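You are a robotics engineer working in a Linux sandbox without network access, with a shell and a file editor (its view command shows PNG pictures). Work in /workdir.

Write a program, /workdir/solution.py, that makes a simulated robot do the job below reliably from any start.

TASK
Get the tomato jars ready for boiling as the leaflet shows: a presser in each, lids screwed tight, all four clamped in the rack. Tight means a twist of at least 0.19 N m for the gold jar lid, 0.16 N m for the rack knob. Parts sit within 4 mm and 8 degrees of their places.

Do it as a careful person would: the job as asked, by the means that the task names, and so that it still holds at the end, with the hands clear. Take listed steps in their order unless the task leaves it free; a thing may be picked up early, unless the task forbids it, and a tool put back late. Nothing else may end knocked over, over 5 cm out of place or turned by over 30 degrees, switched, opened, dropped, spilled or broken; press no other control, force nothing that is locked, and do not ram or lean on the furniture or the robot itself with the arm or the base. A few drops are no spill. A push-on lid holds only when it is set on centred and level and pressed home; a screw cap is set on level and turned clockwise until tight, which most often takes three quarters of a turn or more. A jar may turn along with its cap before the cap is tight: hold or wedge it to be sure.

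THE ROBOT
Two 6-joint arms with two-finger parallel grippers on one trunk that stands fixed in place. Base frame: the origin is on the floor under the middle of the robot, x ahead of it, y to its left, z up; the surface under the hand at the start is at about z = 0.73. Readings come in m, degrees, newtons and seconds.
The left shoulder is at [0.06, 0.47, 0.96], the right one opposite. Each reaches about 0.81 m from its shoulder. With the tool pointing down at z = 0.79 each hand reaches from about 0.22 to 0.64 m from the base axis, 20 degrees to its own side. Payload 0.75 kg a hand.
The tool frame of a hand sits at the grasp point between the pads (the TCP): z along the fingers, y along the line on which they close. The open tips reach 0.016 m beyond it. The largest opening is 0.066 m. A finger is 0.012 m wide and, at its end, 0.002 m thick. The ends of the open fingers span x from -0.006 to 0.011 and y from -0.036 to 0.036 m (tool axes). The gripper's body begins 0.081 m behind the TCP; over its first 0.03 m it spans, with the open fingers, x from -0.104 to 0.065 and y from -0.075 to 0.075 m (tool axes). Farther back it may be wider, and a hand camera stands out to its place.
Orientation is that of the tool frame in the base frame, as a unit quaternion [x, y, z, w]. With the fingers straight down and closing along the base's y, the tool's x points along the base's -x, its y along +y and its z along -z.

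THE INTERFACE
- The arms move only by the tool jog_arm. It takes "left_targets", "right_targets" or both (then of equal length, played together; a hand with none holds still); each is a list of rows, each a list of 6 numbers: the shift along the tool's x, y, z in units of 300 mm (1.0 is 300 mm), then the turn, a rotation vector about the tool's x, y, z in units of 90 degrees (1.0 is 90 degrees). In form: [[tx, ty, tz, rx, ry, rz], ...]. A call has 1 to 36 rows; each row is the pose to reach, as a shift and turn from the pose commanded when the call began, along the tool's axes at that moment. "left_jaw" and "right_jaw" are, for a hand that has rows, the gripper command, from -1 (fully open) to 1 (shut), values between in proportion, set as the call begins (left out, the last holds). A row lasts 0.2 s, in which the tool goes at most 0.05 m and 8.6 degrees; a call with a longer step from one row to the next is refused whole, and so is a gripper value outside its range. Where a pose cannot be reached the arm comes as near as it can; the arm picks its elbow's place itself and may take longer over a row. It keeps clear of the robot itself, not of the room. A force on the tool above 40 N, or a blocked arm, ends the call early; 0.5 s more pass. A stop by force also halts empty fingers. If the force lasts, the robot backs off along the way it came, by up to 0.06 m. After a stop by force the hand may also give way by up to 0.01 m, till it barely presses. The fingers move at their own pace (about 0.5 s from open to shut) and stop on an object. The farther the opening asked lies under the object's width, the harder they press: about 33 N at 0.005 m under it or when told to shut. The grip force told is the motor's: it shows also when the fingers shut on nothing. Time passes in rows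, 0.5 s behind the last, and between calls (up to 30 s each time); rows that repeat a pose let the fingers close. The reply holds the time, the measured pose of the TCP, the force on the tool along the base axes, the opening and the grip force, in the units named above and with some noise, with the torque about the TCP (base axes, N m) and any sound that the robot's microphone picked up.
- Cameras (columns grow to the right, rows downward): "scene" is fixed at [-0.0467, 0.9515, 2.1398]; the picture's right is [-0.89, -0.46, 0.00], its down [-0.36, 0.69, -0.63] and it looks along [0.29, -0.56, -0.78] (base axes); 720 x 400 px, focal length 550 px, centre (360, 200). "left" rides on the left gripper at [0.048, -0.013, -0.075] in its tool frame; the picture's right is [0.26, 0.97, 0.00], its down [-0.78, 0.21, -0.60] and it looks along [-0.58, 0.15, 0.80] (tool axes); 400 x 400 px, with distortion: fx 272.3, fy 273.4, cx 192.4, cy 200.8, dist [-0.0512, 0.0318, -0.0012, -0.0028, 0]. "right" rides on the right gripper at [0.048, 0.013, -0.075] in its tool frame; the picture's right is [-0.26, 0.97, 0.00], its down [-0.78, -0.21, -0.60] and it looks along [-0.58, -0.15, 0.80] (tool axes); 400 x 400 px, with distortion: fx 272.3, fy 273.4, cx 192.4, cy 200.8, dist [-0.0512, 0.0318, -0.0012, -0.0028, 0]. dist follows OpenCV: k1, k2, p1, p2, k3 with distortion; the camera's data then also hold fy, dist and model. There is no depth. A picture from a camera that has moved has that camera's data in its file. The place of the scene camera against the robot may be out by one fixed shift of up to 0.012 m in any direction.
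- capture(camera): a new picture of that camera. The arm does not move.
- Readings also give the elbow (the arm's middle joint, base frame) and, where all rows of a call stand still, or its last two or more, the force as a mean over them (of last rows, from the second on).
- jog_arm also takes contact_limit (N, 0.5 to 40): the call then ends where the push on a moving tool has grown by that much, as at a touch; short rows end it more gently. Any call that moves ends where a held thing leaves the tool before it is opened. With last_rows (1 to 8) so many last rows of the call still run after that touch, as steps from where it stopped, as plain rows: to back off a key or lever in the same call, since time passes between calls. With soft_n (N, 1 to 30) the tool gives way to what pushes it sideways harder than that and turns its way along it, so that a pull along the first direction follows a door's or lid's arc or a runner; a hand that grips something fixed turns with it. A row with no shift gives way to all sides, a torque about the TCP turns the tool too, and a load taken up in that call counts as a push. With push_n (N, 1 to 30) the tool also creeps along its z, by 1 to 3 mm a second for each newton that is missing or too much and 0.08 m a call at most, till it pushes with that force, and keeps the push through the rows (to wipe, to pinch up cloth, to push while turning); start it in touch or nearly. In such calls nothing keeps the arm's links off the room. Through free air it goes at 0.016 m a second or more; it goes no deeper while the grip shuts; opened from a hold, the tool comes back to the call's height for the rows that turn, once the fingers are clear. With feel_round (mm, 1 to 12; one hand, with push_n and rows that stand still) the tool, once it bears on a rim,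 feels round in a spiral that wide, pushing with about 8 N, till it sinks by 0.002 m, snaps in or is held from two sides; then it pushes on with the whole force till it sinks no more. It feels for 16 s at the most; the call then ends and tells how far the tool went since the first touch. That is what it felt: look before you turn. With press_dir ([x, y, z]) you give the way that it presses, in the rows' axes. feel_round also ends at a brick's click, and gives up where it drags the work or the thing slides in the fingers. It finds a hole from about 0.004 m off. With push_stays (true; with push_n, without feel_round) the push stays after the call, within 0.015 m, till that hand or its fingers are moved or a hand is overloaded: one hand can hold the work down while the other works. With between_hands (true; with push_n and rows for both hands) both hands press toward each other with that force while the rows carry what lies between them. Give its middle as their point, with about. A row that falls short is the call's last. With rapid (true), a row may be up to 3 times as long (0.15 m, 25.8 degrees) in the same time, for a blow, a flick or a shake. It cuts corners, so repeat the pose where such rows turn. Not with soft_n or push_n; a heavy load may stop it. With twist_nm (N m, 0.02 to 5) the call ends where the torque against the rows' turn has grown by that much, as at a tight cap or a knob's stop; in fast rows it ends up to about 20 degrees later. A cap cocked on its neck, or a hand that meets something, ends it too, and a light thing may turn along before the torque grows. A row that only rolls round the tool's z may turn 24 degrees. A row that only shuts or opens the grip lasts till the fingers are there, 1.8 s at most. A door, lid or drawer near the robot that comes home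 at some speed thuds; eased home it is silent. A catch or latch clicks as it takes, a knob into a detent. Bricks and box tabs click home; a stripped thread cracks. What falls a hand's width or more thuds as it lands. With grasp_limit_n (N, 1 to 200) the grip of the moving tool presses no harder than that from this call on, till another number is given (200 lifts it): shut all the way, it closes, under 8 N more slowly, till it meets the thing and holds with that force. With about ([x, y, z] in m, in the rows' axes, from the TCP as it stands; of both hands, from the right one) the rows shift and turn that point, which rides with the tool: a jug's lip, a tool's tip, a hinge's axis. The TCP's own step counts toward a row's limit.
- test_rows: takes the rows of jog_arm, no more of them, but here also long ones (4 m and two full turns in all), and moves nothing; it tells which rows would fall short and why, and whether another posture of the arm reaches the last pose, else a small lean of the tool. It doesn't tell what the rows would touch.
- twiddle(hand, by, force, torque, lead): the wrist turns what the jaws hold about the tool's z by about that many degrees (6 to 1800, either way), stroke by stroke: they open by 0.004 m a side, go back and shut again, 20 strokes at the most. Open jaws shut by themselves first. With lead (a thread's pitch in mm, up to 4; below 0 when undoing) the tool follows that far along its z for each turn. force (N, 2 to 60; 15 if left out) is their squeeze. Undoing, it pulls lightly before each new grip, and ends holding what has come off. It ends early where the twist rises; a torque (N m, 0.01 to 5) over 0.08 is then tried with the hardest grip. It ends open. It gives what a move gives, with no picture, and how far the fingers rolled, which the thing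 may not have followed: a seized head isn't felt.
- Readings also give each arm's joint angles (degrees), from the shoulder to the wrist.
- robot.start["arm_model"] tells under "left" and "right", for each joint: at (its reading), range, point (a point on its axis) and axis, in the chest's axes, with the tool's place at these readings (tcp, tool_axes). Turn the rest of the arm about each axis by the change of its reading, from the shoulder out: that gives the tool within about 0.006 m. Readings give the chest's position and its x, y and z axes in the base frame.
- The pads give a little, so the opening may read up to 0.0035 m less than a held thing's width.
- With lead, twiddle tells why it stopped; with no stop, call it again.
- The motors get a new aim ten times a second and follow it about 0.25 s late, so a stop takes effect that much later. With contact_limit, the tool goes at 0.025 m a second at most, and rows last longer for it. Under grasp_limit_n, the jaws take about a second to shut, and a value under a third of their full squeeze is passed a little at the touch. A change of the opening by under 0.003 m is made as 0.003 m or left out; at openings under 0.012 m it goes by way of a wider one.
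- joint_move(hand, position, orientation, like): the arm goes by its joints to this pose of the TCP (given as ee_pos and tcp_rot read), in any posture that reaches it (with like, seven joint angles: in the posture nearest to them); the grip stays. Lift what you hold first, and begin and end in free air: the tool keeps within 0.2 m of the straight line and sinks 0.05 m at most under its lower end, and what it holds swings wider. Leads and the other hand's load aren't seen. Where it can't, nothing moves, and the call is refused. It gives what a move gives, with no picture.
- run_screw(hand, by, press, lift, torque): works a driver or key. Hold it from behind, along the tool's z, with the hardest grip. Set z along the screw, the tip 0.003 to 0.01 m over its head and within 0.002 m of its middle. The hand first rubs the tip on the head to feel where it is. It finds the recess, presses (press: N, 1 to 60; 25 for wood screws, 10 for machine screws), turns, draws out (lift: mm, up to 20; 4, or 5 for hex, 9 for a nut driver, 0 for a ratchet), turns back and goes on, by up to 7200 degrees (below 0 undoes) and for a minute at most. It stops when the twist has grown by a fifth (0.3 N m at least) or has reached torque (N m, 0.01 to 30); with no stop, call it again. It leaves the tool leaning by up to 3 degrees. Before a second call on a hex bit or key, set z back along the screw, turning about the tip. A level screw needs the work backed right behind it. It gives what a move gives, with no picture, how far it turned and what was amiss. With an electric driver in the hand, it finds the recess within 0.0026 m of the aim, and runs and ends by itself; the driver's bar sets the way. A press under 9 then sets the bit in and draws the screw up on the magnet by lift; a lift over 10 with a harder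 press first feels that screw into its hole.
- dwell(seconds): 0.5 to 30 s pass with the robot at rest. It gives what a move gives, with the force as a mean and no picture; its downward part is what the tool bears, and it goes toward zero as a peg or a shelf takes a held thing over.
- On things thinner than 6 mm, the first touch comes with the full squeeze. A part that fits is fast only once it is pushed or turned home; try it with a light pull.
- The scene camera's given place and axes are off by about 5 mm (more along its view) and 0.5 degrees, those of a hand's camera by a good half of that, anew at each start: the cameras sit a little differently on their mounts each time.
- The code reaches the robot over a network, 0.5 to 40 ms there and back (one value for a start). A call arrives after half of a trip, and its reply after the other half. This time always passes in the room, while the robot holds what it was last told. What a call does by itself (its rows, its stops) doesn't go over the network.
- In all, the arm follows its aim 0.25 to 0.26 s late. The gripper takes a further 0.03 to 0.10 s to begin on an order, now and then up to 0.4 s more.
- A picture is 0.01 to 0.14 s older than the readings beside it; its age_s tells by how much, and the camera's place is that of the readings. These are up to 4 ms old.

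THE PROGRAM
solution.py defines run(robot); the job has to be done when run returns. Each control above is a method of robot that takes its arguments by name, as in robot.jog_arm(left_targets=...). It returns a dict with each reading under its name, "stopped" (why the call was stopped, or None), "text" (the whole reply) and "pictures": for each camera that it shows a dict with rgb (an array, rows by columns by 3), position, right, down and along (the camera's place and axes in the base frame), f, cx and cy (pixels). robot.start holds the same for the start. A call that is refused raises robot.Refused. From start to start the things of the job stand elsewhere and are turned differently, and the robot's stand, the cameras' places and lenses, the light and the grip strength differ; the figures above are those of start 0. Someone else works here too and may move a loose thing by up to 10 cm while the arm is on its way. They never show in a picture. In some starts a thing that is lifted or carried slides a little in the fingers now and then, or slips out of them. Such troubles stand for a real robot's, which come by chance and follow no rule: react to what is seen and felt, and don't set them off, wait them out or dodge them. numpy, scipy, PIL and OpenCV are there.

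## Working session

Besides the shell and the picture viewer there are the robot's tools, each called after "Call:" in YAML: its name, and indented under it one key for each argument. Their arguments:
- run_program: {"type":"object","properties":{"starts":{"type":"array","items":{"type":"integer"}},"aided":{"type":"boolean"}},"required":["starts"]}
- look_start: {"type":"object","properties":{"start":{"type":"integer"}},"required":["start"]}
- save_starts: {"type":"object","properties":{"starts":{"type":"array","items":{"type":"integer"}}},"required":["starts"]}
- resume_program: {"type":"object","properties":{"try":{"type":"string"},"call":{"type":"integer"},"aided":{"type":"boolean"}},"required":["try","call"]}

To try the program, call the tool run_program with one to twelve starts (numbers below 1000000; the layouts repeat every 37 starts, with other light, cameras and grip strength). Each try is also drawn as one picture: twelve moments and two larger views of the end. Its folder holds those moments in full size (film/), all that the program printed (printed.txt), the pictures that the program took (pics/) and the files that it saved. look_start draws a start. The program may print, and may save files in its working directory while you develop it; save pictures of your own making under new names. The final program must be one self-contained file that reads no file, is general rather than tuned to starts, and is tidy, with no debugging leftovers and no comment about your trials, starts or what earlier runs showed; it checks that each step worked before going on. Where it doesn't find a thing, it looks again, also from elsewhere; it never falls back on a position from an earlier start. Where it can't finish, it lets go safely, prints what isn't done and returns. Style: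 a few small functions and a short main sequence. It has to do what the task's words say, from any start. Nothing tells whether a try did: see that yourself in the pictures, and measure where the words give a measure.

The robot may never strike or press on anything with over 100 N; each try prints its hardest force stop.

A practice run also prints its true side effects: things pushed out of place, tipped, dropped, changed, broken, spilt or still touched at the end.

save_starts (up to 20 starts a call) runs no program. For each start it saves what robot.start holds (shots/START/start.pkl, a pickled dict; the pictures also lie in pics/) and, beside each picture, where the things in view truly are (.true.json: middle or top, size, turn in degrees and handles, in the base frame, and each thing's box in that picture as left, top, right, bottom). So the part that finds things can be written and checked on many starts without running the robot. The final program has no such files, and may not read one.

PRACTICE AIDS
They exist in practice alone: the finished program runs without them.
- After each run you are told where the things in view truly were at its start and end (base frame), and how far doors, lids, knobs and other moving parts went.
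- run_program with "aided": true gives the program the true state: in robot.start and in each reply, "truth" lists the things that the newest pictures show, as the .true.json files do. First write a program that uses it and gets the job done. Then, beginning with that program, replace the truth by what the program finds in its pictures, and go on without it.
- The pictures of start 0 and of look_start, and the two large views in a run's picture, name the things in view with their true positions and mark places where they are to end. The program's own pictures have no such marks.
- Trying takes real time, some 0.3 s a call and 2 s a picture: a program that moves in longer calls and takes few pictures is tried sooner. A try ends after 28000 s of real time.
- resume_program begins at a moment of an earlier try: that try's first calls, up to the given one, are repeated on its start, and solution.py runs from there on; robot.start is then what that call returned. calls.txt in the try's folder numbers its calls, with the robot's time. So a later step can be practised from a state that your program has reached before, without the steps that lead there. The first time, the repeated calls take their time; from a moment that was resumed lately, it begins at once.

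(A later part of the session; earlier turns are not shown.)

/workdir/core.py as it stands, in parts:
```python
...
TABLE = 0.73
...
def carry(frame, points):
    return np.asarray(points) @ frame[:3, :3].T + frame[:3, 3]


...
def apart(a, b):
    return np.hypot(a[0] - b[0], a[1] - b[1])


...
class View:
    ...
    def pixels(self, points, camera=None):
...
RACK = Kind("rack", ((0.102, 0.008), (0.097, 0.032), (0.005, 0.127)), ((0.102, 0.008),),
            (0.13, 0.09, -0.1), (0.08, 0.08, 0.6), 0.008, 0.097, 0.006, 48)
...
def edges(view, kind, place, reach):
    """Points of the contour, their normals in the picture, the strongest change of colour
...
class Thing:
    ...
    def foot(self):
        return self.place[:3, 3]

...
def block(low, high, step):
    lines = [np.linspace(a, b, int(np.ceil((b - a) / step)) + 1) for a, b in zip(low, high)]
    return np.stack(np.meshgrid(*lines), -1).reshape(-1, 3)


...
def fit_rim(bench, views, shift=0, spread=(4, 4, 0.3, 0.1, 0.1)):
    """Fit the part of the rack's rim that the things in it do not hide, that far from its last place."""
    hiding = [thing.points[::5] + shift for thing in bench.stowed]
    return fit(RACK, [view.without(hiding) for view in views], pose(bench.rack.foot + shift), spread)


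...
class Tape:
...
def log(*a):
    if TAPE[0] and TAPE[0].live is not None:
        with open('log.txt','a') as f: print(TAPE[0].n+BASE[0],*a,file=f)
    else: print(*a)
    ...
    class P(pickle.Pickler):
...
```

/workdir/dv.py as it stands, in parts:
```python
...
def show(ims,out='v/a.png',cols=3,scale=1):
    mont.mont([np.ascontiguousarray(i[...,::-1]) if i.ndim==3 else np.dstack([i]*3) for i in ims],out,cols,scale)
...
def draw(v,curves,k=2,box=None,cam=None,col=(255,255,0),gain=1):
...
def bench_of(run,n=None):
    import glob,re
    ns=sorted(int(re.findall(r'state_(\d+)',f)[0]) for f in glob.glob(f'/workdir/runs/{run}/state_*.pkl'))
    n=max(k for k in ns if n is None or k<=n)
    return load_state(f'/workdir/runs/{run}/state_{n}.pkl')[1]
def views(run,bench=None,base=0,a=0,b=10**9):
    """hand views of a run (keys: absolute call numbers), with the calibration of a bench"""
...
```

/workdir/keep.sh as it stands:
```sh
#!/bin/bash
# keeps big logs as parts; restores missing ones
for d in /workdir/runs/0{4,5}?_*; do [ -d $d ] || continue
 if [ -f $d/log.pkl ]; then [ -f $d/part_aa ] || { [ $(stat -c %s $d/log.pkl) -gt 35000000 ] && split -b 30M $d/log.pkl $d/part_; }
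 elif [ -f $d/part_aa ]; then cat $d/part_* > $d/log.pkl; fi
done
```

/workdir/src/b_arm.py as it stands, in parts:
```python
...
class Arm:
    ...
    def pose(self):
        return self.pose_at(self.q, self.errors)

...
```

```bash
cd /workdir && cat src/d_rack.py src/dev.py src/final.py e16.py build.py dv.py lg.py
```

```text
# ---------------------------------------------------------------- the rack as a gauge

RACK_FLOOR = TABLE + 0.008
HOLE_PITCH = 0.016
SAFE_HEIGHT = TABLE + 0.16
GAUGE_ANGLES = [(0, 0, 0), (-60, -15, 0), (-35, 10, 15), (0, 20, 0), (35, 10, -15), (60, -15, 0), (0, -25, 0)]
ERROR_SPREAD = np.array([1.5, 0.7, 0.7, 4, 2, 4] + [3] * 3 + [0.35] * 3 + [5, 0.6, 0.6])


def dark_dots(view, middle, half, step=0.0006):
    """Small dark spots at the height of the rack's floor."""
    line = np.arange(-half, half, step)
    xs, ys = np.meshgrid(middle[0] + line, middle[1] + line, indexing="ij")
    pixels = view.pixels(np.stack([xs, ys, np.full_like(xs, RACK_FLOOR)], -1))
    shade = np.log(np.abs(view.sample(view.rgb.mean(2).astype(np.float32), pixels, cv2.INTER_CUBIC)) + 10)
    width = 0.0014 / step
    xx, yy, xy = (ndimage.gaussian_filter(shade, width, order) * width ** 2
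                  for order in ((2, 0), (0, 2), (1, 1)))
    both, weaker = xx + yy, (xx + yy) / 2 - np.hypot((xx - yy) / 2, xy)
    peaks = (both == ndimage.maximum_filter(both, 5)) & (weaker > 0.018)
    peaks &= view.sample(view.free, pixels, cv2.INTER_NEAREST) > 0
    i, j = np.nonzero(peaks[1:-1, 1:-1]) + np.ones((2, 1), int)
    di, dj = ((a - c) / (2 * np.minimum(a - 2 * both[i, j] + c, -1e-9))
              for a, c in ((both[i - 1, j], both[i + 1, j]), (both[i, j - 1], both[i, j + 1])))
    return np.c_[xs[i, j] + di * step, ys[i, j] + dj * step]


def grow_grid(dots, seed, first_step):
    """Number the dots that form a square grid around the seed."""
    across = np.array([-first_step[1], first_step[0]])
    mapping = np.linalg.inv(np.vstack([np.c_[first_step, across, dots[seed]], [0, 0, 1]]))
    for radius in (1.5, 2.3, 3.2, 4.5, 6, 8, 11, 11):
        nodes = cv2.perspectiveTransform(dots[None], mapping)[0]
        off = np.linalg.norm(nodes - nodes.round(), axis=1)
        near = (off < (0.22 if radius < 3 else 0.12)) & (np.linalg.norm(nodes, axis=1) < radius)
        if near.sum() < 5 or np.linalg.matrix_rank(nodes[near].round() - nodes[near][0].round()) < 2:
            return None
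        if near.sum() < 16:
            affine = np.linalg.lstsq(np.c_[dots[near], np.ones(near.sum())], nodes[near].round(), rcond=None)[0]
            mapping = np.vstack([affine.T, [0, 0, 1]])
        else:
            mapping = cv2.findHomography(dots[near], nodes[near].round())[0]
    near &= off < 0.07
    return dots[near], nodes[near].round()


def hole_grid(dots):
    """The largest grid of dots with the pitch of the rack's holes."""
    best = np.zeros((0, 2)), np.zeros((0, 2))
    if len(dots) < 12:
        return best
    distances, neighbours = cKDTree(dots).query(dots, 5)
    for seed in np.argsort(np.abs(distances[:, 1:] - HOLE_PITCH).max(1))[:10]:
        grid = grow_grid(dots, seed, dots[neighbours[seed, 1]] - dots[seed])
        if grid and len(grid[0]) > len(best[0]):
            best = grid
    return best


def rack_frame(x, y, yaw):
    return pose([x, y, TABLE], turn([0, 0, yaw]))


def sight_rack(view, middle, half=0.15):
    """The camera's pose over the rack by the holes in its floor, and whether the
    holes seen leave no doubt about which is the middle one."""
    dots, nodes = hole_grid(dark_dots(view, middle, half))
    if len(dots) < 22:
        return None, False
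    shifts = np.array([(i, j) for i in range(-6, 7) for j in range(-6, 7)])
    squares = np.sum((nodes - shifts[:, None]) ** 2, 2)
    inside = (squares > 0) & (squares <= 29)
    counts = inside.sum(1)
    best, second = np.argsort(-counts)[:2]
    sure = counts[best] - counts[second] >= 2
    if not sure:
        centre = cv2.perspectiveTransform(np.array([[middle[:2]]]), cv2.findHomography(dots, nodes)[0])[0]
        best = np.argmin(np.linalg.norm(shifts - centre, axis=1) + 9 * (counts < counts.max() - 1))
    holes = np.c_[(nodes - shifts[best]) * HOLE_PITCH, np.full(len(nodes), RACK_FLOOR - TABLE)][inside[best]]
    pixels = view.pixels(np.c_[dots, np.full(len(dots), RACK_FLOOR)])[inside[best]]
    _, angles, shift = cv2.solvePnP(holes, pixels, view.matrix, view.dist)
    over = np.linalg.inv(pose(shift[:, 0], turn(np.degrees(angles[:, 0]))))
    quarter = np.round(heading((view.camera @ np.linalg.inv(over))[:3, 0]) / 90)
    return pose(rotation=turn([0, 0, 90 * quarter])) @ over, sure


def rack_middle(view, over):
    return np.r_[(view.camera @ np.linalg.inv(over))[:2, 3], TABLE]


def calibrate(arm, sightings, fingers):
    """Fit the arm's errors to its sightings of the rack and of its own fingers; returns the rack."""
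    def misfit(x):
        errors, mount, rack = x[:15], arm.mount(x[:15]), rack_frame(x[15] / 1000, x[16] / 1000, x[17])
        misses = np.array([difference(arm.pose_at(view.q, errors) @ mount @ np.linalg.inv(over), rack)
                           for view, over in sightings])
        misses[:, 5] = (misses[:, 5] + 45) % 90 - 45
        off = np.sum((sightings[0][0].pixels(fingers[:, :3], mount) - fingers[:, 3:5]) * fingers[:, 5:], 1)
        return np.r_[errors / ERROR_SPREAD, np.ravel(misses / [2e-4, 2e-4, 3e-4, 0.08, 0.08, 0.05]), off / 0.25]

    view, over = sightings[-1]
    view.place()
    rack = view.camera @ np.linalg.inv(over)
    x = np.r_[arm.errors, rack[:2, 3] * 1000, heading(rack[:3, 0])]
    x = least_squares(misfit, x, loss="soft_l1", f_scale=2, x_scale="jac", max_nfev=25).x
    arm.errors = x[:15]
    return rack_frame(x[15] / 1000, x[16] / 1000, x[17])


def viewpoint(arm, target, rotation, distance):
    """Tool pose that shows target at that distance, between the open fingers."""
    mount = arm.mount(arm.errors)
    sight = unit(mount[:3, :3] @ [0, -0.24, 1] * [1, 0, 1])
    return pose(target - rotation @ (mount[:3, 3] * [1, 0, 1] + sight * distance), rotation)


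def look_at(arm, target, swing=0, lean=0, side=0, distance=0.27):
    """Take a picture from as near the viewpoint asked for as the arm gets, clear of everything."""
    bearing = heading(target - arm.shoulder)
    for more in sorted(range(-40, 60, 5), key=abs):
        rotation = pointing(bearing + swing * (1 - max(more, 0) / 90), lean + more, side)
        goals = (viewpoint(arm, target, rotation, distance + back) for back in np.arange(0, 0.5, 0.01))
        goal = next((goal for goal in goals if goal[2, 3] > SAFE_HEIGHT), None)
        if goal is not None and arm.reaches(goal):
            arm.move(goal, within=0.02, gap=FULL_GAP)
            return arm.look()
    raise Trouble(f"the {arm.name} arm cannot look there")


def spot_rack(arm):
    """Look about for the bare rack and tell where its middle is."""
    for x, y in (0.48, 0), (0.48, 0.12), (0.48, -0.12), (0.36, 0), (0.6, 0):
        aim = np.array([x, y, TABLE])
        view = look_at(arm, aim, distance=0.36)
        over, _ = sight_rack(view, aim, 0.25)
        if over is not None:
            return rack_middle(view, over)
    raise Trouble("the rack is nowhere to be seen")


def gauge_rack(arm):
    """View the bare rack from several angles, calibrate the arm on it and return its frame."""
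    middle, views, sightings = spot_rack(arm), [], []
    for angles in GAUGE_ANGLES:
        views.append(look_at(arm, middle, *angles))
        over, sure = sight_rack(views[-1], middle)
        if sure:
            sightings.append((views[-1], over))
            middle = rack_middle(views[-1], over)
    if len(sightings) < 5:
        raise Trouble("the rack could not be measured")
    blend, arm.table_tone = copy.copy(views[0]), table_tone(views)
    blend.rgb = np.mean([view.rgb for view in views], 0)
    for reach in (24, 12, 6, 3, 2):
        rack = calibrate(arm, sightings, finger_edges(blend, reach))
    for view, over in sightings:
        view.place()
        if apart(rack_middle(view, over), rack[:3, 3]) > 0.004:
            arm.errors = np.zeros(15)
            raise Trouble("the rack moved while it was measured")
    return rack


def agree(arms, racks):
    """Turn each arm's frame about its waist so that both see the rack at the same place."""
    levers = [np.cross(UP, rack[:3, 3] - arm.shoulder)[:2] for arm, rack in zip(arms, racks)]
    angles = np.linalg.solve(np.c_[levers[0], -levers[1]], (racks[1] - racks[0])[:2, 3])
    for arm, angle in zip(arms, angles):
        rotation = turn(UP * np.degrees(angle))
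        change = pose(arm.shoulder - rotation @ arm.shoulder, rotation)
        arm.frame = change @ arm.frame
    return change @ racks[1]
# ======== dev harness
import pickle, time, traceback
np.set_printoptions(precision=2, suppress=True, linewidth=200)
def zip_reply(r):
    r = dict(r); r['pictures'] = {k: dict(p, rgb=cv2.imencode('.png', p['rgb'])[1]) for k, p in r.get('pictures', {}).items()}; return r
def unzip_reply(r):
    r = dict(r); r['pictures'] = {k: dict(p, rgb=cv2.imdecode(p['rgb'], 1)) for k, p in r.get('pictures', {}).items()}; return r
class TapeEnd(BaseException): pass
class Tape:
    """Logs all calls; replays the first `upto` calls of an earlier log."""
    def __init__(s, robot, replay=None, upto=10**9):
        s.live = robot; s.log = []; s.old = []
        if replay:
            s.old = pickle.load(open(f'/workdir/runs/{replay}/log.pkl', 'rb'))[:upto + 1]
            s.start = unzip_reply(s.old[0][2])
        else: s.start = robot.start
        s.log.append(('start', {}, zip_reply(s.start)))
        s.Refused = robot.Refused if robot else type('Refused', (Exception,), {})
        s.last = s.start; s.truth = s.start.get('truth')
    def __getattr__(s, name):
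        def call(**kw):
            n = len(s.log)
            if n < len(s.old):
                if s.old[n][0] != name: raise TapeEnd(f'replay differs at {n}: {s.old[n][0]} / {name}')
                r = unzip_reply(s.old[n][2]); s.log.append(s.old[n])
            else:
                if s.live is None: raise TapeEnd('end')
                r = getattr(s.live, name)(**kw); s.log.append((name, kw, zip_reply(r)))
            s.last = r
            if r.get('pictures') and 'truth' in r: s.truth = r['truth']
            return r
        return call
    @property
    def n(s): return len(s.log) - 1
    def save(s):
        if s.live is not None: 
            b=pickle.dumps(s.log)
            for i in range(0,len(b),30000000): open('part_a'+chr(97+i//30000000),'wb').write(b[i:i+30000000])
def truths(tape, name): return [t for t in tape.truth if t['name'] == name]
TAPE=[None];BASE=[0]
def log(*a):
    if TAPE[0] and TAPE[0].live is not None:
        with open('log.txt','a') as f: print(TAPE[0].n+BASE[0],*a,file=f)
    else: print(*a)
A0=[0]
def dev_angle(arm,first=False):
    if not TAPE[0].truth: return ''
    TAPE[0].capture(camera='left' if arm.name=='right' else 'right');T=TAPE[0].truth;p=arm.pose[:3,3]
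    try:
        f=lambda n:min((t for t in T if t['name']==n),key=lambda t:apart(t['centre'],p))
        l,j=f('gold jar lid'),f('small tomato jar')
        a=(j['yaw']-l['yaw']) if apart(l['centre'],p)<.04>apart(j['centre'],p) else np.nan
        if first: A0[0]=a
        return 'angle %.0f jar %.0f'%((a-A0[0]-180)%360+180,j['yaw'])
    except Exception as e: return repr(e)
def lid_angles(T):
    L=[t for t in T if t['name']=='gold jar lid' and t['centre'][2]>0.8];J=[t for t in T if t['name']=='small tomato jar']
    key=lambda t:(t['centre'][1]>np.mean([l['centre'][1] for l in L]),t['centre'][0]<np.mean([l['centre'][0] for l in L]))
    if len(L)==4==len(J): return np.array([(j['yaw']-l['yaw'])%360 for l,j in zip(sorted(L,key=key),sorted(J,key=key))])
KINDS={k.name:k for k in(RACK,JAR,PRESSER,LID,PLATE,KNOB)}
def dump_state(obj,path):
    class P(pickle.Pickler):
        def persistent_id(s,o): return 'tape' if isinstance(o,Tape) else o.name if isinstance(o,Kind) else None
    with open(path,'wb') as f: P(f).dump(obj)
def load_state(path,tape=None):
    class U(pickle.Unpickler):
        def persistent_load(s,i): return tape if i=='tape' else KINDS[i]
        def find_class(s,m,n): return globals()[n] if n in('Bench','Arm','View','Thing') else super().find_class(m,n)
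    r=U(open(path,'rb')).load()
    for a in r[1].arms: a.__dict__.setdefault('missed',[])
    if r[1].ground is not None and len(r[1].ground)<len(MAP):
        g=np.pad(r[1].ground,((len(MAP)-len(r[1].ground),0),(0,0)),'edge');g[MAP[...,0]<PLINTH_FRONT]=PLINTH_TOP
        for a in r[1].arms: g[np.linalg.norm(MAP-a.shoulder[:2],axis=2)<WAIST_RADIUS]=a.shoulder[2]
        r[1].ground=g
    return r
def do_steps(bench,steps,first=0):
    tape=TAPE[0]
    for i,(name,step,*details) in enumerate(steps):
        if i<first: continue
        t0=time.time()
        if not achieve(bench,step,*details):
            print('Not done:',name);break
        if tape.live is not None: dump_state((i+1,bench),f'state_{tape.n+BASE[0]}.pkl')
        log('done',name,'%.0fs'%(time.time()-t0))
        if STOP and name==STOP: break
    for arm in bench.arms: park(arm)
def run(robot):
    import sys,types
    m=types.ModuleType('solution');m.__dict__.update(globals());sys.modules['solution']=m
    for c in(Bench,Arm,View,Thing): c.__module__='solution'
    tape=TAPE[0]=Tape(robot,*REPLAY)
    try:
        if RESUME:
            first,bench=load_state(f'/workdir/runs/{RESUME[0]}/state_{RESUME[1]}.pkl',tape);BASE[0]=RESUME[1]
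            for a in bench.arms: a.running_torque=a.running_torque or np.inf
            do_steps(bench,job_steps(),first)
        else: do_steps(Bench(tape), job_steps())
    except (Exception, TapeEnd): traceback.print_exc(file=sys.stdout)
    finally: tape.save()
def run(robot):
    bench, steps = Bench(robot), job_steps()
    while steps and achieve(bench, *steps[0][1:]):
        steps.pop(0)
    for arm in bench.arms:
        with suppress(Trouble, robot.Refused):
            park(arm)
    print("Not done: " + ", ".join(step[0] for step in steps) if steps else "The jars are ready for boiling.")

_achieve=achieve;RNG=[];COUNT=[0]
def achieve(bench,step,*details):
    global WORK_SPOT
    if not RNG:
        r=np.random.default_rng(int(abs(TAPE[0].start['left_ee_pos'][0])*1e4)+int(TAPE[0].start['pictures']['left']['rgb'].sum()%1000))
        RNG.extend([r,{int(r.integers(3,11)),int(r.integers(11,19)),int(r.integers(19,21))}])
    n=COUNT[0];COUNT[0]+=1
    if n in RNG[1]:
        r=RNG[0];old=bench.rack.place.copy()
        room=room_in(bench.heights([bench.rack,*bench.packed.values()]))
        for _ in range(3000):
            a=r.uniform(0,2*np.pi);d=r.uniform(.04,.1)*np.array([np.cos(a),np.sin(a),0]);spot=bench.rack.foot+d
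            if room[cells(np.linspace(bench.rack.foot+d/3,spot,5))].min()>RACK.radius+0.001: break
        else: spot=None
        if spot is not None:
            try:
                arm=bench.arm_for(spot);inspect_rack(bench,arm)
                thing=bench.packed.get((KNOB,None)) or bench.packed.get((PLATE,None)) or bench.rack
                tool=plan_grasp(bench,arm,thing,thing.place,range(16,30,4))
                if tool is not None:
                    pick(bench,arm,thing,tool);arm.glide(shifted(arm.pose,d),speed=0.006);release(arm);park(arm)
                    log('TEST shifted',n,d*1000);print('TEST shifted',n,d*1000)
            except Trouble as e: print('TEST failed',e);arm.load=None;let_go(bench)
    return _achieve(bench,step,*details)
import sys,glob,re
# build.py [go [resume=RUN:N] [stop=NAME] [exp=FILE]] | final
core=''.join(open(f).read() for f in sorted(glob.glob('/workdir/src/[a-z]_*.py')))
dev=open('/workdir/src/dev.py').read()
open('/workdir/core.py','w').write(core+'REPLAY=();RESUME=();STOP=None\n'+dev)
clean=''.join(l for l in core.splitlines(True) if not re.match(r'\s*(log\(|dev_angle\(|dip = |if .*: log\()',l))
clean=re.sub(r'\n{4,}','\n\n\n',clean.rstrip('\n')+'\n\n\n'+open('/workdir/src/final.py').read())
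open('/workdir/final.py','w').write(clean)
if sys.argv[1:]==['final']: open('/workdir/solution.py','w').write(clean)
elif len(sys.argv)>1:
    o=dict(a.split('=') for a in sys.argv[2:])
    res=(o['resume'].split(':')[0],int(o['resume'].split(':')[1])) if 'resume' in o else ()
    open('/workdir/solution.py','w').write(core+f'REPLAY=();RESUME={res!r};STOP={o.get("stop")!r}\n'+dev+(open(o['exp']).read() if 'exp' in o else ''))
from core import *
import core,mont
def show(ims,out='v/a.png',cols=3,scale=1):
    mont.mont([np.ascontiguousarray(i[...,::-1]) if i.ndim==3 else np.dstack([i]*3) for i in ims],out,cols,scale)
def replay(run,exp,upto=10**9,fn='main',quiet=True):
    """re-run an experiment on its log; returns all Views (call number, view, truth)"""
    import io,contextlib
    views=[];old=Arm.look
    def look(s):
        v=old(s);v.n=s.robot.n;v.truth=s.robot.truth;views.append(v);return v
    Arm.look=look
    g=dict(vars(core));exec(open(exp).read(),g);t=Tape(None,run,upto)
    with contextlib.redirect_stdout(io.StringIO() if quiet else __import__('sys').stdout):
        try: g[fn](t)
        except TapeEnd as e: print(e)
    Arm.look=old
    return views
def circ(c,r,n=60,axis=UP):
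    a=np.linspace(0,2*np.pi,n,endpoint=False);u=unit(np.cross(axis,[0,1,0.]));w=np.cross(axis,u)
    return np.asarray(c)+r*(np.cos(a)[:,None]*u+np.sin(a)[:,None]*w)
def draw(v,curves,k=2,box=None,cam=None,col=(255,255,0),gain=1):
    im=cv2.resize(np.clip(v.rgb*float(gain),0,255).astype(np.uint8),None,fx=k,fy=k,interpolation=cv2.INTER_CUBIC)
    for c in curves:
        for u in v.pixels(c,cam):
            if np.abs(u).max()<2000: cv2.circle(im,tuple(np.int32(np.round((u+.5)*k-.5))),0 if k<3 else 1,col,-1)
    if box is not None:
        u=np.int32(np.clip(v.pixels(np.array(box[0],float),cam),box[1],400-box[1]))
        im=im[(u[1]-box[1])*k:(u[1]+box[1])*k,(u[0]-box[1])*k:(u[0]+box[1])*k]
    return im
def views_of(run,state):
    """all hand views in a run's log, with the arms' calibration from a saved state (run, n)"""
    log=pickle.load(open(f'/workdir/runs/{run}/log.pkl','rb'));arms={}
    for d in pickle.load(open(f'/workdir/runs/{state[0]}/state_{state[1]}.pkl','rb')):
        a=Arm.__new__(Arm);a.__dict__.update(d);arms[a.name]=a
    out={}
    for i,(n,k,r) in enumerate(log):
        if 'left_ee_pos' in r:
            for a in arms.values(): a.read(r)
        if n=='capture' and k['camera'] in arms:
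            r=unzip_reply(r);v=View(arms[k['camera']],r['pictures'][k['camera']]);v.truth=r.get('truth');v.n=i;out[i]=v
    return out
def bench_of(run,n=None):
    import glob,re
    ns=sorted(int(re.findall(r'state_(\d+)',f)[0]) for f in glob.glob(f'/workdir/runs/{run}/state_*.pkl'))
    n=max(k for k in ns if n is None or k<=n)
    return load_state(f'/workdir/runs/{run}/state_{n}.pkl')[1]
def views(run,bench=None,base=0,a=0,b=10**9):
    """hand views of a run (keys: absolute call numbers), with the calibration of a bench"""
    bench=bench or bench_of(run);arms={x.name:copy.copy(x) for x in bench.arms};out={}
    for i,(n,k,r) in enumerate(pickle.load(open(f'/workdir/runs/{run}/log.pkl','rb'))):
        if not a-3<=i+base<=b: continue
        if 'left_ee_pos' in r:
            for x in arms.values(): x.read(r)
        if n=='capture' and k['camera'] in arms and i+base>=a:
            r=unzip_reply(r);v=View(arms[k['camera']],r['pictures'][k['camera']]);v.truth=r.get('truth');v.n=i+base;out[i+base]=v
    return out
from core import *
import sys
log=pickle.load(open(f'runs/{sys.argv[1]}/log.pkl','rb'));base=int(sys.argv[4]) if len(sys.argv)>4 else 0
for i in range(int(sys.argv[2])-base,min(int(sys.argv[3])+1-base,len(log))):
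    n,kw,r=log[i]
    if n=='capture': print(i+base,n,kw['camera']);continue
    h='left' if 'left_targets' in kw or kw.get('hand')=='left' else 'right'
    extra=[l[:50] for l in r['text'].split('\n') if not l.startswith(('stops so','left_','right_','right joints','left joints','chest','time'))]
    f=lambda v,k,d=0:' '.join(f'{x*k:.{d}f}' for x in v)
    print(i+base,h[0],len(kw.get(h+'_targets',[])),*[f'{k[-6:]}={v:.2f}' for k,v in kw.items() if 'targets' not in k and not isinstance(v,(list,str))],'|',f(r[h+'_ee_pos'],1000,1),'|',f(np.array(r[h+'_joint angles'])[JOINTS],1),'|',round(r[h+'_finger_gap']*1000,1),'|',f(r[h+'_ft_force'],1),'|',r[h+'_torque'][2],*extra)
```

```bash
cd /workdir && for s in 37 39 41 43 46 54; do echo "--- $s"; grep -E "TEST|watch|TROUBLE" runs/045_start$s/log.txt | grep -A3 "TEST" ; done
```

```text
--- 37
141 TEST shifted 3 [ 42.31 -47.99   0.  ]
157   watch [ 0.83 -0.18 -0.32] 0.28
182 TROUBLE a jar does not sit right
240 TROUBLE a jar is no longer where it was
--
715 TEST shifted 15 [  5.67 -49.75   0.  ]
718   watch [ 2.93 -2.14  0.93] 0.27
746 TROUBLE the right arm does not get where it should
796   watch [-0.36  1.77 -1.06] 0.92
--
1179 TEST shifted 20 [ 42.84 -20.98   0.  ]
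1188   watch [11.51 -2.42  0.33] 0.84
1188 TROUBLE the rack has moved
1237   watch [-0.55  1.69 -0.82] 0.89
--- 39
246 TEST shifted 6 [ -8.28 -90.64   0.  ]
263   watch [-2.65 -2.19 -0.73] 0.28
269 TROUBLE a presser does not go into its seat
333 TROUBLE the rack does not slide
--
686 TEST shifted 13 [ 12.73 -38.36   0.  ]
701   watch [ -4.62 -12.02   2.34] 0.68
701 TROUBLE the rack has moved
769   watch [-0.31  1.78  0.22] 0.93
--
1445 TEST shifted 20 [46.02 14.29  0.  ]
1455   watch [ 2.77  1.3  -0.36] 0.38
1461 TROUBLE the grip on the knob failed
1513   watch [ 0.07  0.96 -0.16] 0.91
--- 41
353 TEST shifted 10 [  4.13 -70.3    0.  ]
384   watch [ 0.24 -0.04  0.15] 0.91
403 TROUBLE the rack does not slide
484   watch [ 0.03 -0.01  0.18] 0.95
510 TEST shifted 12 [ 45.28 -61.43   0.  ]
528   watch [ 6.97 -1.67  1.34] 0.34
549 TROUBLE a lid does not sit right
596 TROUBLE the rack does not slide
--
1131 TEST shifted 19 [ 41.91 -43.7    0.  ]
1148   watch [ 1.97 -6.7   1.28] 0.53
1171 TROUBLE a knob does not sit right
1215 TROUBLE a knob is no longer where it was
--- 43
236 TEST shifted 5 [ 48.   -42.29   0.  ]
256   watch [0.6  4.49 0.63] 0.29
261 TROUBLE a jar does not go into its seat
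351   watch [ 0.56  0.18 -0.43] 0.88
--
586 TEST shifted 13 [ 46.06 -34.32   0.  ]
613   watch [ 1.36 -2.95  1.1 ] 0.35
620 TROUBLE a lid does not go into its seat
709   watch [ 0.37 -0.78  0.4 ] 0.93
--
1084 TEST shifted 19 [  4.66 -41.09   0.  ]
1103   watch [ -5.01 -12.21   2.45] 0.73
1103 TROUBLE the rack has moved
1168   watch [ 0.42 -0.63  0.47] 0.93
--- 46
392 TEST shifted 10 [69.29 61.86  0.  ]
428   watch [-0.02 -0.41 -0.24] 0.97
458 TEST shifted 11 [65.94 13.72  0.  ]
519   watch [0.01 0.61 0.06] 0.93
545   watch [ 0.23  0.51 -0.03] 0.93
572   watch [0.05 0.65 0.2 ] 0.92
--
993 TEST shifted 20 [53.07 50.72  0.  ]
1007 TROUBLE the knob is not on the post
1047 TROUBLE the knob is not on the post
1087 TROUBLE the knob is not on the post
--- 54
256 TEST shifted 6 [ -7.68 -46.58   0.  ]
274   watch [0.06 4.37 0.57] 0.46
278 TROUBLE a presser does not go into its seat
375   watch [-0.28 -1.6  -0.22] 0.87
--
603 TEST shifted 13 [35.7 29.7  0. ]
620   watch [ 2.94  0.9  -0.19] 0.34
625 TROUBLE a lid does not go into its seat
699   watch [0.66 1.01 0.08] 0.9
```

```bash
cd /workdir && cat runs/04[04]_*/log.txt | grep watch | python3 -c "
import sys,re,numpy as np
R=[]
for l in sys.stdin:
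    x=[float(v) for v in re.findall(r'-?\d+\.\d*(?:e-?\d+)?',l)]
    R.append(x[:4])
R=np.array(R);print(len(R));print(np.percentile(R[:,3],[0,1,2,5,10,25,50,90]));print(np.percentile(np.hypot(R[:,0],R[:,1]),[50,90,95,99,100]))
"
```

```text
333
[0.59   0.6832 0.6964 0.74   0.8    0.89   0.92   0.95  ]
[1.29073622 2.28269466 3.14798722 5.28282196 5.61057038]
```

```bash
cd /workdir && bash keep.sh >/dev/null 2>&1; nproc; cat > t71.py <<'E'
from dv import *
import re,glob,time
from multiprocessing import Pool
jobs=[]
for f in sorted(glob.glob('runs/04[045]_*/log.txt')):
    run=f.split('/')[1]
    for l in open(f):
        if 'watch' in l:
            s=float(l.split()[-1])
            if s<0.72: jobs.append((run,int(l.split()[0]),l.strip()))
def one(j):
    run,n,l=j
    try:
        b=bench_of(run,n);v=views(run,b,0,n,n)[n]
    except Exception as e: return run,l,repr(e)
    sp=(2,2,1,0.2,0.2);t=time.time()
    p,s=fit_rim(b,[v],spread=sp)
    shifts=block((-0.12,-0.12,0),(0.12,0.12,0),0.015)
    R=[fit_rim(b,[v],sh) for sh in shifts]
    far=[(round(s,2),np.round((p[:2,3]-b.rack.foot[:2])*1000)) for p,s in R if apart(p[:3,3],b.rack.foot)>0.008]
    near=[round(s,2) for p,s in R if apart(p[:3,3],b.rack.foot)<=0.008]
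    return run,l,round(s,2),max(near,default=0),max(far,key=lambda e:e[0]),round(time.time()-t)
with Pool(4) as P:
    for r in P.imap(one,jobs): print(*r,flush=True)
E
OMP_NUM_THREADS=1 timeout 560 python t71.py
```

```text
2
040_start11 115   watch [-1.35 -1.34  0.24] 0.71 FileNotFoundError(2, 'No such file or directory')
040_start16 179   watch [-0.23  0.45  0.36] 0.71 FileNotFoundError(2, 'No such file or directory')
040_start16 212   watch [-0.16  0.26  0.34] 0.66 FileNotFoundError(2, 'No such file or directory')
040_start18 116   watch [-0.94 -1.94 -0.15] 0.7 FileNotFoundError(2, 'No such file or directory')
040_start19 114   watch [-0.16 -0.36  0.62] 0.69 FileNotFoundError(2, 'No such file or directory')
040_start3 115   watch [-0.17 -0.51  0.28] 0.69 FileNotFoundError(2, 'No such file or directory')
040_start7 116   watch [-0.37 -1.43  0.09] 0.71 FileNotFoundError(2, 'No such file or directory')
044_start45 120   watch [ 0.25 -3.72  0.24] 0.65 0.01 0.02 (np.float64(0.33), array([-113.,  120.])) 5
044_start51 178   watch [-0.7  -0.65  0.28] 0.59 0.04 0.07 (np.float64(0.5), array([-74., 118.])) 5
044_start51 211   watch [-1.14 -0.47 -0.88] 0.68 0.67 0.68 (np.float64(0.61), array([-6., -7.])) 5
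044_start51 248   watch [-0.76 -0.3  -0.03] 0.69 0.69 0.69 (np.float64(0.61), array([  1., -10.])) 5
045_start37 157   watch [ 0.83 -0.18 -0.32] 0.28 0.27 0.27 (np.float64(0.76), array([ 28., -40.])) 5
045_start37 718   watch [ 2.93 -2.14  0.93] 0.27 0.28 0 (np.float64(0.95), array([ -9., -33.])) 6
045_start39 116   watch [ 0.1  -1.34  0.19] 0.67 0.03 0 (np.float64(0.4), array([-89.,  88.])) 5
045_start39 263   watch [-2.65 -2.19 -0.73] 0.28 0.27 0.28 (np.float64(0.87), array([-16., -77.])) 6
045_start39 701   watch [ -4.62 -12.02   2.34] 0.68 0.69 0 (np.float64(0.91), array([ -4., -23.])) 6
045_start39 1455   watch [ 2.77  1.3  -0.36] 0.38 0.39 0.46 (np.float64(0.96), array([22., 17.])) 6
045_start41 528   watch [ 6.97 -1.67  1.34] 0.34 0.27 0 (np.float64(0.92), array([ 36., -56.])) 6
045_start41 1148   watch [ 1.97 -6.7   1.28] 0.53 0.52 0.29 (np.float64(0.9), array([ 18., -23.])) 6
045_start43 256   watch [0.6  4.49 0.63] 0.29 0.3 0.3 (np.float64(0.91), array([ 31., -31.])) 5
045_start43 613   watch [ 1.36 -2.95  1.1 ] 0.35 0.36 0.4 (np.float64(0.94), array([ 40., -33.])) 6
045_start46 137   watch [0.04 1.24 0.5 ] 0.68 0.28 0 (np.float64(0.48), array([30., 48.])) 5
045_start46 179   watch [-0.59  0.6   0.68] 0.67 0.67 0.65 (np.float64(0.67), array([-3., -8.])) 5
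045_start54 108   watch [-0.76 -2.19  0.22] 0.67 0.2 0 (np.float64(0.5), array([-25.,  76.])) 5
045_start54 179   watch [-0.62 -1.57  0.16] 0.7 0.7 0.7 (np.float64(0.55), array([-2., -9.])) 5
045_start54 274   watch [0.06 4.37 0.57] 0.46 0.47 0.47 (np.float64(0.92), array([-13., -33.])) 5
045_start54 620   watch [ 2.94  0.9  -0.19] 0.34 0.33 0.34 (np.float64(0.95), array([25., 23.])) 5
```

```bash
cd /workdir && cat runs/04[04]_*/log.txt | grep -E "^[0-9]+ rack " | awk '{print $NF}' | sort -n | head -20 | tr '\n' ' '; echo; cat runs/04[04]_*/log.txt | grep -cE "^[0-9]+ rack "; grep -E "^[0-9]+ rack " runs/045_*/log.txt | awk '$NF<0.72' | cut -c6-; grep -B4 "does not slide" runs/045_*/log.txt | cut -c10- | head -40
```

```text
0.09 0.19 0.52 0.54 0.58 0.59 0.6 0.6 0.61 0.62 0.62 0.62 0.63 0.64 0.65 0.65 0.66 0.66 0.66 0.66 
511
045_start37/log.txt:78 rack [457.26 -42.78] 0.56
045_start37/log.txt:95 rack [295.18   4.13] 0.7
045_start37/log.txt:130 rack [294.58   2.72] 0.57
045_start37/log.txt:172 rack [293.57   3.44] 0.26
045_start37/log.txt:221 rack [323.78 -35.86] 0.7
045_start37/log.txt:224 rack [323.58 -35.86] 0.7
045_start39/log.txt:78 rack [529.65 -40.67] 0.59
045_start39/log.txt:91 rack [294.81   0.55] 0.71
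045_start41/log.txt:77 rack [445.04 -35.5 ] 0.6
045_start41/log.txt:95 rack [291.18   0.92] 0.7
045_start41/log.txt:357 rack [284.83  -0.77] 0.31
045_start41/log.txt:539 rack [299.41  -9.45] 0.24
045_start41/log.txt:591 rack [336.6  -64.63] 0.68
045_start41/log.txt:643 rack [325.06 -28.97] 0.7
045_start41/log.txt:1161 rack [302.78  -8.33] 0.11
045_start41/log.txt:1171 rack [320.24 -32.22] 0.68
045_start41/log.txt:1395 rack [320.21 -32.27] 0.7
045_start41/log.txt:1439 rack [320.1  -32.26] 0.71
045_start43/log.txt:106 rack [437.54 -98.77] 0.66
045_start43/log.txt:226 rack [286.48 -22.17] 0.71
045_start46/log.txt:104 rack [478.1  109.83] 0.65
045_start46/log.txt:117 rack [293.31  32.78] 0.64
045_start46/log.txt:194 rack [293.65  33.09] 0.68
045_start46/log.txt:396 rack [291.11  32.31] 0.29
045_start46/log.txt:462 rack [356.18  91.68] 0.23
045_start46/log.txt:997 rack [289.1   42.83] 0.11
045_start54/log.txt:77 rack [484.99   6.4 ] 0.64
start39/log.txt-322 rack [278.05 -75.02] 0.89
start39/log.txt-331   gripped 7.3 [ 3.52 -0.5   4.99]
start39/log.txt-332   slid [349.03 -57.51 730.  ] [330.31 -54.16 729.13] [-14.4, -10.7, -1.8]
start39/log.txt-333   slid [300.   0. 730.] [327.33 -20.96 729.3 ] [-6.0, -18.4, -5.4]
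start39/log.txt:333 TROUBLE the rack does not slide

start39/log.txt-377   plan [22.07 12.  ]
start39/log.txt-379 rack [325.68 -20.43] 0.96
start39/log.txt-385   gripped 7.3 [2.45 0.27 5.16]
start39/log.txt-386   slid [312.84  -0.22 730.  ] [324.49 -23.03 729.86] [-8.5, -23.9, 5.7]
start39/log.txt:386 TROUBLE the rack does not slide

start41/log.txt-398 rack [284.88 -56.62] 0.97
start41/log.txt-401   gripped 7.3 [2.5  0.39 4.96]
start41/log.txt-402   slid [332.44 -48.31 730.  ] [310.79 -40.91 729.78] [-13.5, -9.9, -1.3]
start41/log.txt-403   slid [300.   0. 730.] [321.99 -19.65 730.19] [-10.3, -23.7, -3.4]
start41/log.txt:403 TROUBLE the rack does not slide

start41/log.txt-589   plan [14.93  0.  ]
start41/log.txt-591 rack [336.6  -64.63] 0.68
start41/log.txt-595   gripped 7.3 [ 3.79 -0.03  5.88]
start41/log.txt-596   slid [308.3  -12.32 730.  ] [329.66 -33.58 730.26] [-3.6, -22.0, -0.5]
start41/log.txt:596 TROUBLE the rack does not slide
```

```bash
cd /workdir && grep -E "^[0-9]+ rack " runs/0[34]*/log.txt | awk '$NF<0.62 && $NF>0.32' | cut -c6-; ls runs/*/log.pkl | wc -l; df -h . | tail -1
```

```text
030_start0/log.txt:621 rack [322.41  -4.14] 0.48
030_start0/log.txt:680 rack [322.61  -3.7 ] 0.51
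030_start0/log.txt:742 rack [323.01  -3.46] 0.5
031_start0/log.txt:616 rack [322.53  -4.27] 0.49
031_start0/log.txt:671 rack [322.62  -4.41] 0.46
031_start0/log.txt:730 rack [322.51  -4.26] 0.49
032_start0/log.txt:617 rack [322.6   -4.35] 0.48
032_start0/log.txt:676 rack [322.57  -4.47] 0.47
032_start0/log.txt:681 rack [322.84  -3.53] 0.51
032_start0/log.txt:761 rack [322.81  -3.54] 0.5
032_start0/log.txt:831 rack [322.98  -3.46] 0.5
032_start0/log.txt:836 rack [322.51  -4.47] 0.49
032_start0/log.txt:881 rack [322.7   -4.23] 0.58
032_start0/log.txt:891 rack [322.68  -4.06] 0.58
032_start0/log.txt:901 rack [322.82  -4.2 ] 0.58
032_start0/log.txt:939 rack [322.62  -4.34] 0.59
032_start0/log.txt:949 rack [322.76  -4.12] 0.59
032_start0/log.txt:959 rack [322.73  -4.1 ] 0.59
032_start0/log.txt:997 rack [322.73  -4.25] 0.58
032_start0/log.txt:1007 rack [322.75  -4.23] 0.59
032_start0/log.txt:1017 rack [322.71  -4.11] 0.59
032_start0/log.txt:1055 rack [322.57  -4.14] 0.58
032_start0/log.txt:1065 rack [322.73  -4.16] 0.59
032_start0/log.txt:1075 rack [322.7   -4.06] 0.58
034_start12/log.txt:71 rack [479.74   3.32] 0.61
034_start14/log.txt:69 rack [536.17 -45.88] 0.58
034_start23/log.txt:75 rack [551.51  13.78] 0.57
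034_start23/log.txt:136 rack [538.91  25.55] 0.6
034_start23/log.txt:195 rack [514.46  52.95] 0.57
034_start3/log.txt:70 rack [463.93  15.81] 0.6
034_start8/log.txt:71 rack [537.83 -44.39] 0.6
037_start2/log.txt:71 rack [530.86 -42.22] 0.59
037_start23/log.txt:72 rack [552.13  14.01] 0.55
037_start3/log.txt:73 rack [464.35  16.24] 0.61
037_start4/log.txt:69 rack [445.2  -36.02] 0.58
037_start9/log.txt:105 rack [478.55 109.8 ] 0.61
038_start11/log.txt:69 rack [456.46 -53.63] 0.6
038_start13/log.txt:71 rack [491.88   9.75] 0.59
038_start16/log.txt:69 rack [525.19 -93.16] 0.61
039_start11/log.txt:77 rack [457.   -53.37] 0.6
040_start11/log.txt:77 rack [456.17 -53.84] 0.58
040_start13/log.txt:78 rack [491.82  10.21] 0.6
040_start16/log.txt:77 rack [576.99 -83.75] 0.59
040_start23/log.txt:79 rack [551.1   14.11] 0.54
042_start21/log.txt:78 rack [491.77  16.48] 0.59
044_start45/log.txt:78 rack [618.44 -87.92] 0.52
044_start51/log.txt:78 rack [535.42 -46.02] 0.6
044_start53/log.txt:78 rack [525.51 -94.74] 0.61
045_start37/log.txt:78 rack [457.26 -42.78] 0.56
045_start37/log.txt:130 rack [294.58   2.72] 0.57
045_start39/log.txt:78 rack [529.65 -40.67] 0.59
045_start41/log.txt:77 rack [445.04 -35.5 ] 0.6
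62
/dev/vda        252G  9.3G   72G  12% /
```

```bash
cd /workdir && cat > t72.py <<'E'
from dv import *
run='045_start37';b=bench_of(run,131);V=views(run,b,0,70,131);ims=[]
print(list(V))
for n,c in ((76,(457.26,-42.78)),(78,(457.26,-42.78)),(128,(294.58,2.72)),(130,(294.58,2.72))):
    v=V[n];p=pose([c[0]/1000,c[1]/1000,TABLE])
    pts,nor,seen,st=edges(v,RACK,p,2)
    miss=np.sum((v.pixels(carry(p,pts))-seen)*nor,1)
    print(n,len(pts),np.percentile(st,[10,50,90]),np.percentile(miss,[10,50,90]))
    im=draw(v,[carry(p,pts)],k=2)
    ims.append(im)
show(ims,cols=2,scale=0.75)
E
python t72.py
```

```text
[70, 72, 74, 78, 88, 90, 93, 95, 97, 99, 102, 110, 111, 120, 122, 125, 127, 130]Traceback (most recent call last):
  File "/workdir/t72.py", line 5, in <module>
    v=V[n];p=pose([c[0]/1000,c[1]/1000,TABLE])
      ~^^^
KeyError: 76
```

```bash
cd /workdir && sed -i 's/((76,/((74,/; s/(128,/(127,/' t72.py && python t72.py
```

```text
[70, 72, 74, 78, 88, 90, 93, 95, 97, 99, 102, 110, 111, 120, 122, 125, 127, 130]
74 129 [ 5.83 28.8  48.29] [-1.29 -0.29  0.98]
78 101 [ 2.42 11.81 37.65] [-1.5  -0.13  2.  ]
127 130 [ 3.76 31.14 43.91] [-1.06 -0.22  1.55]
130 98 [ 1.66  9.32 24.86] [-1.17  0.05  1.5 ]
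```

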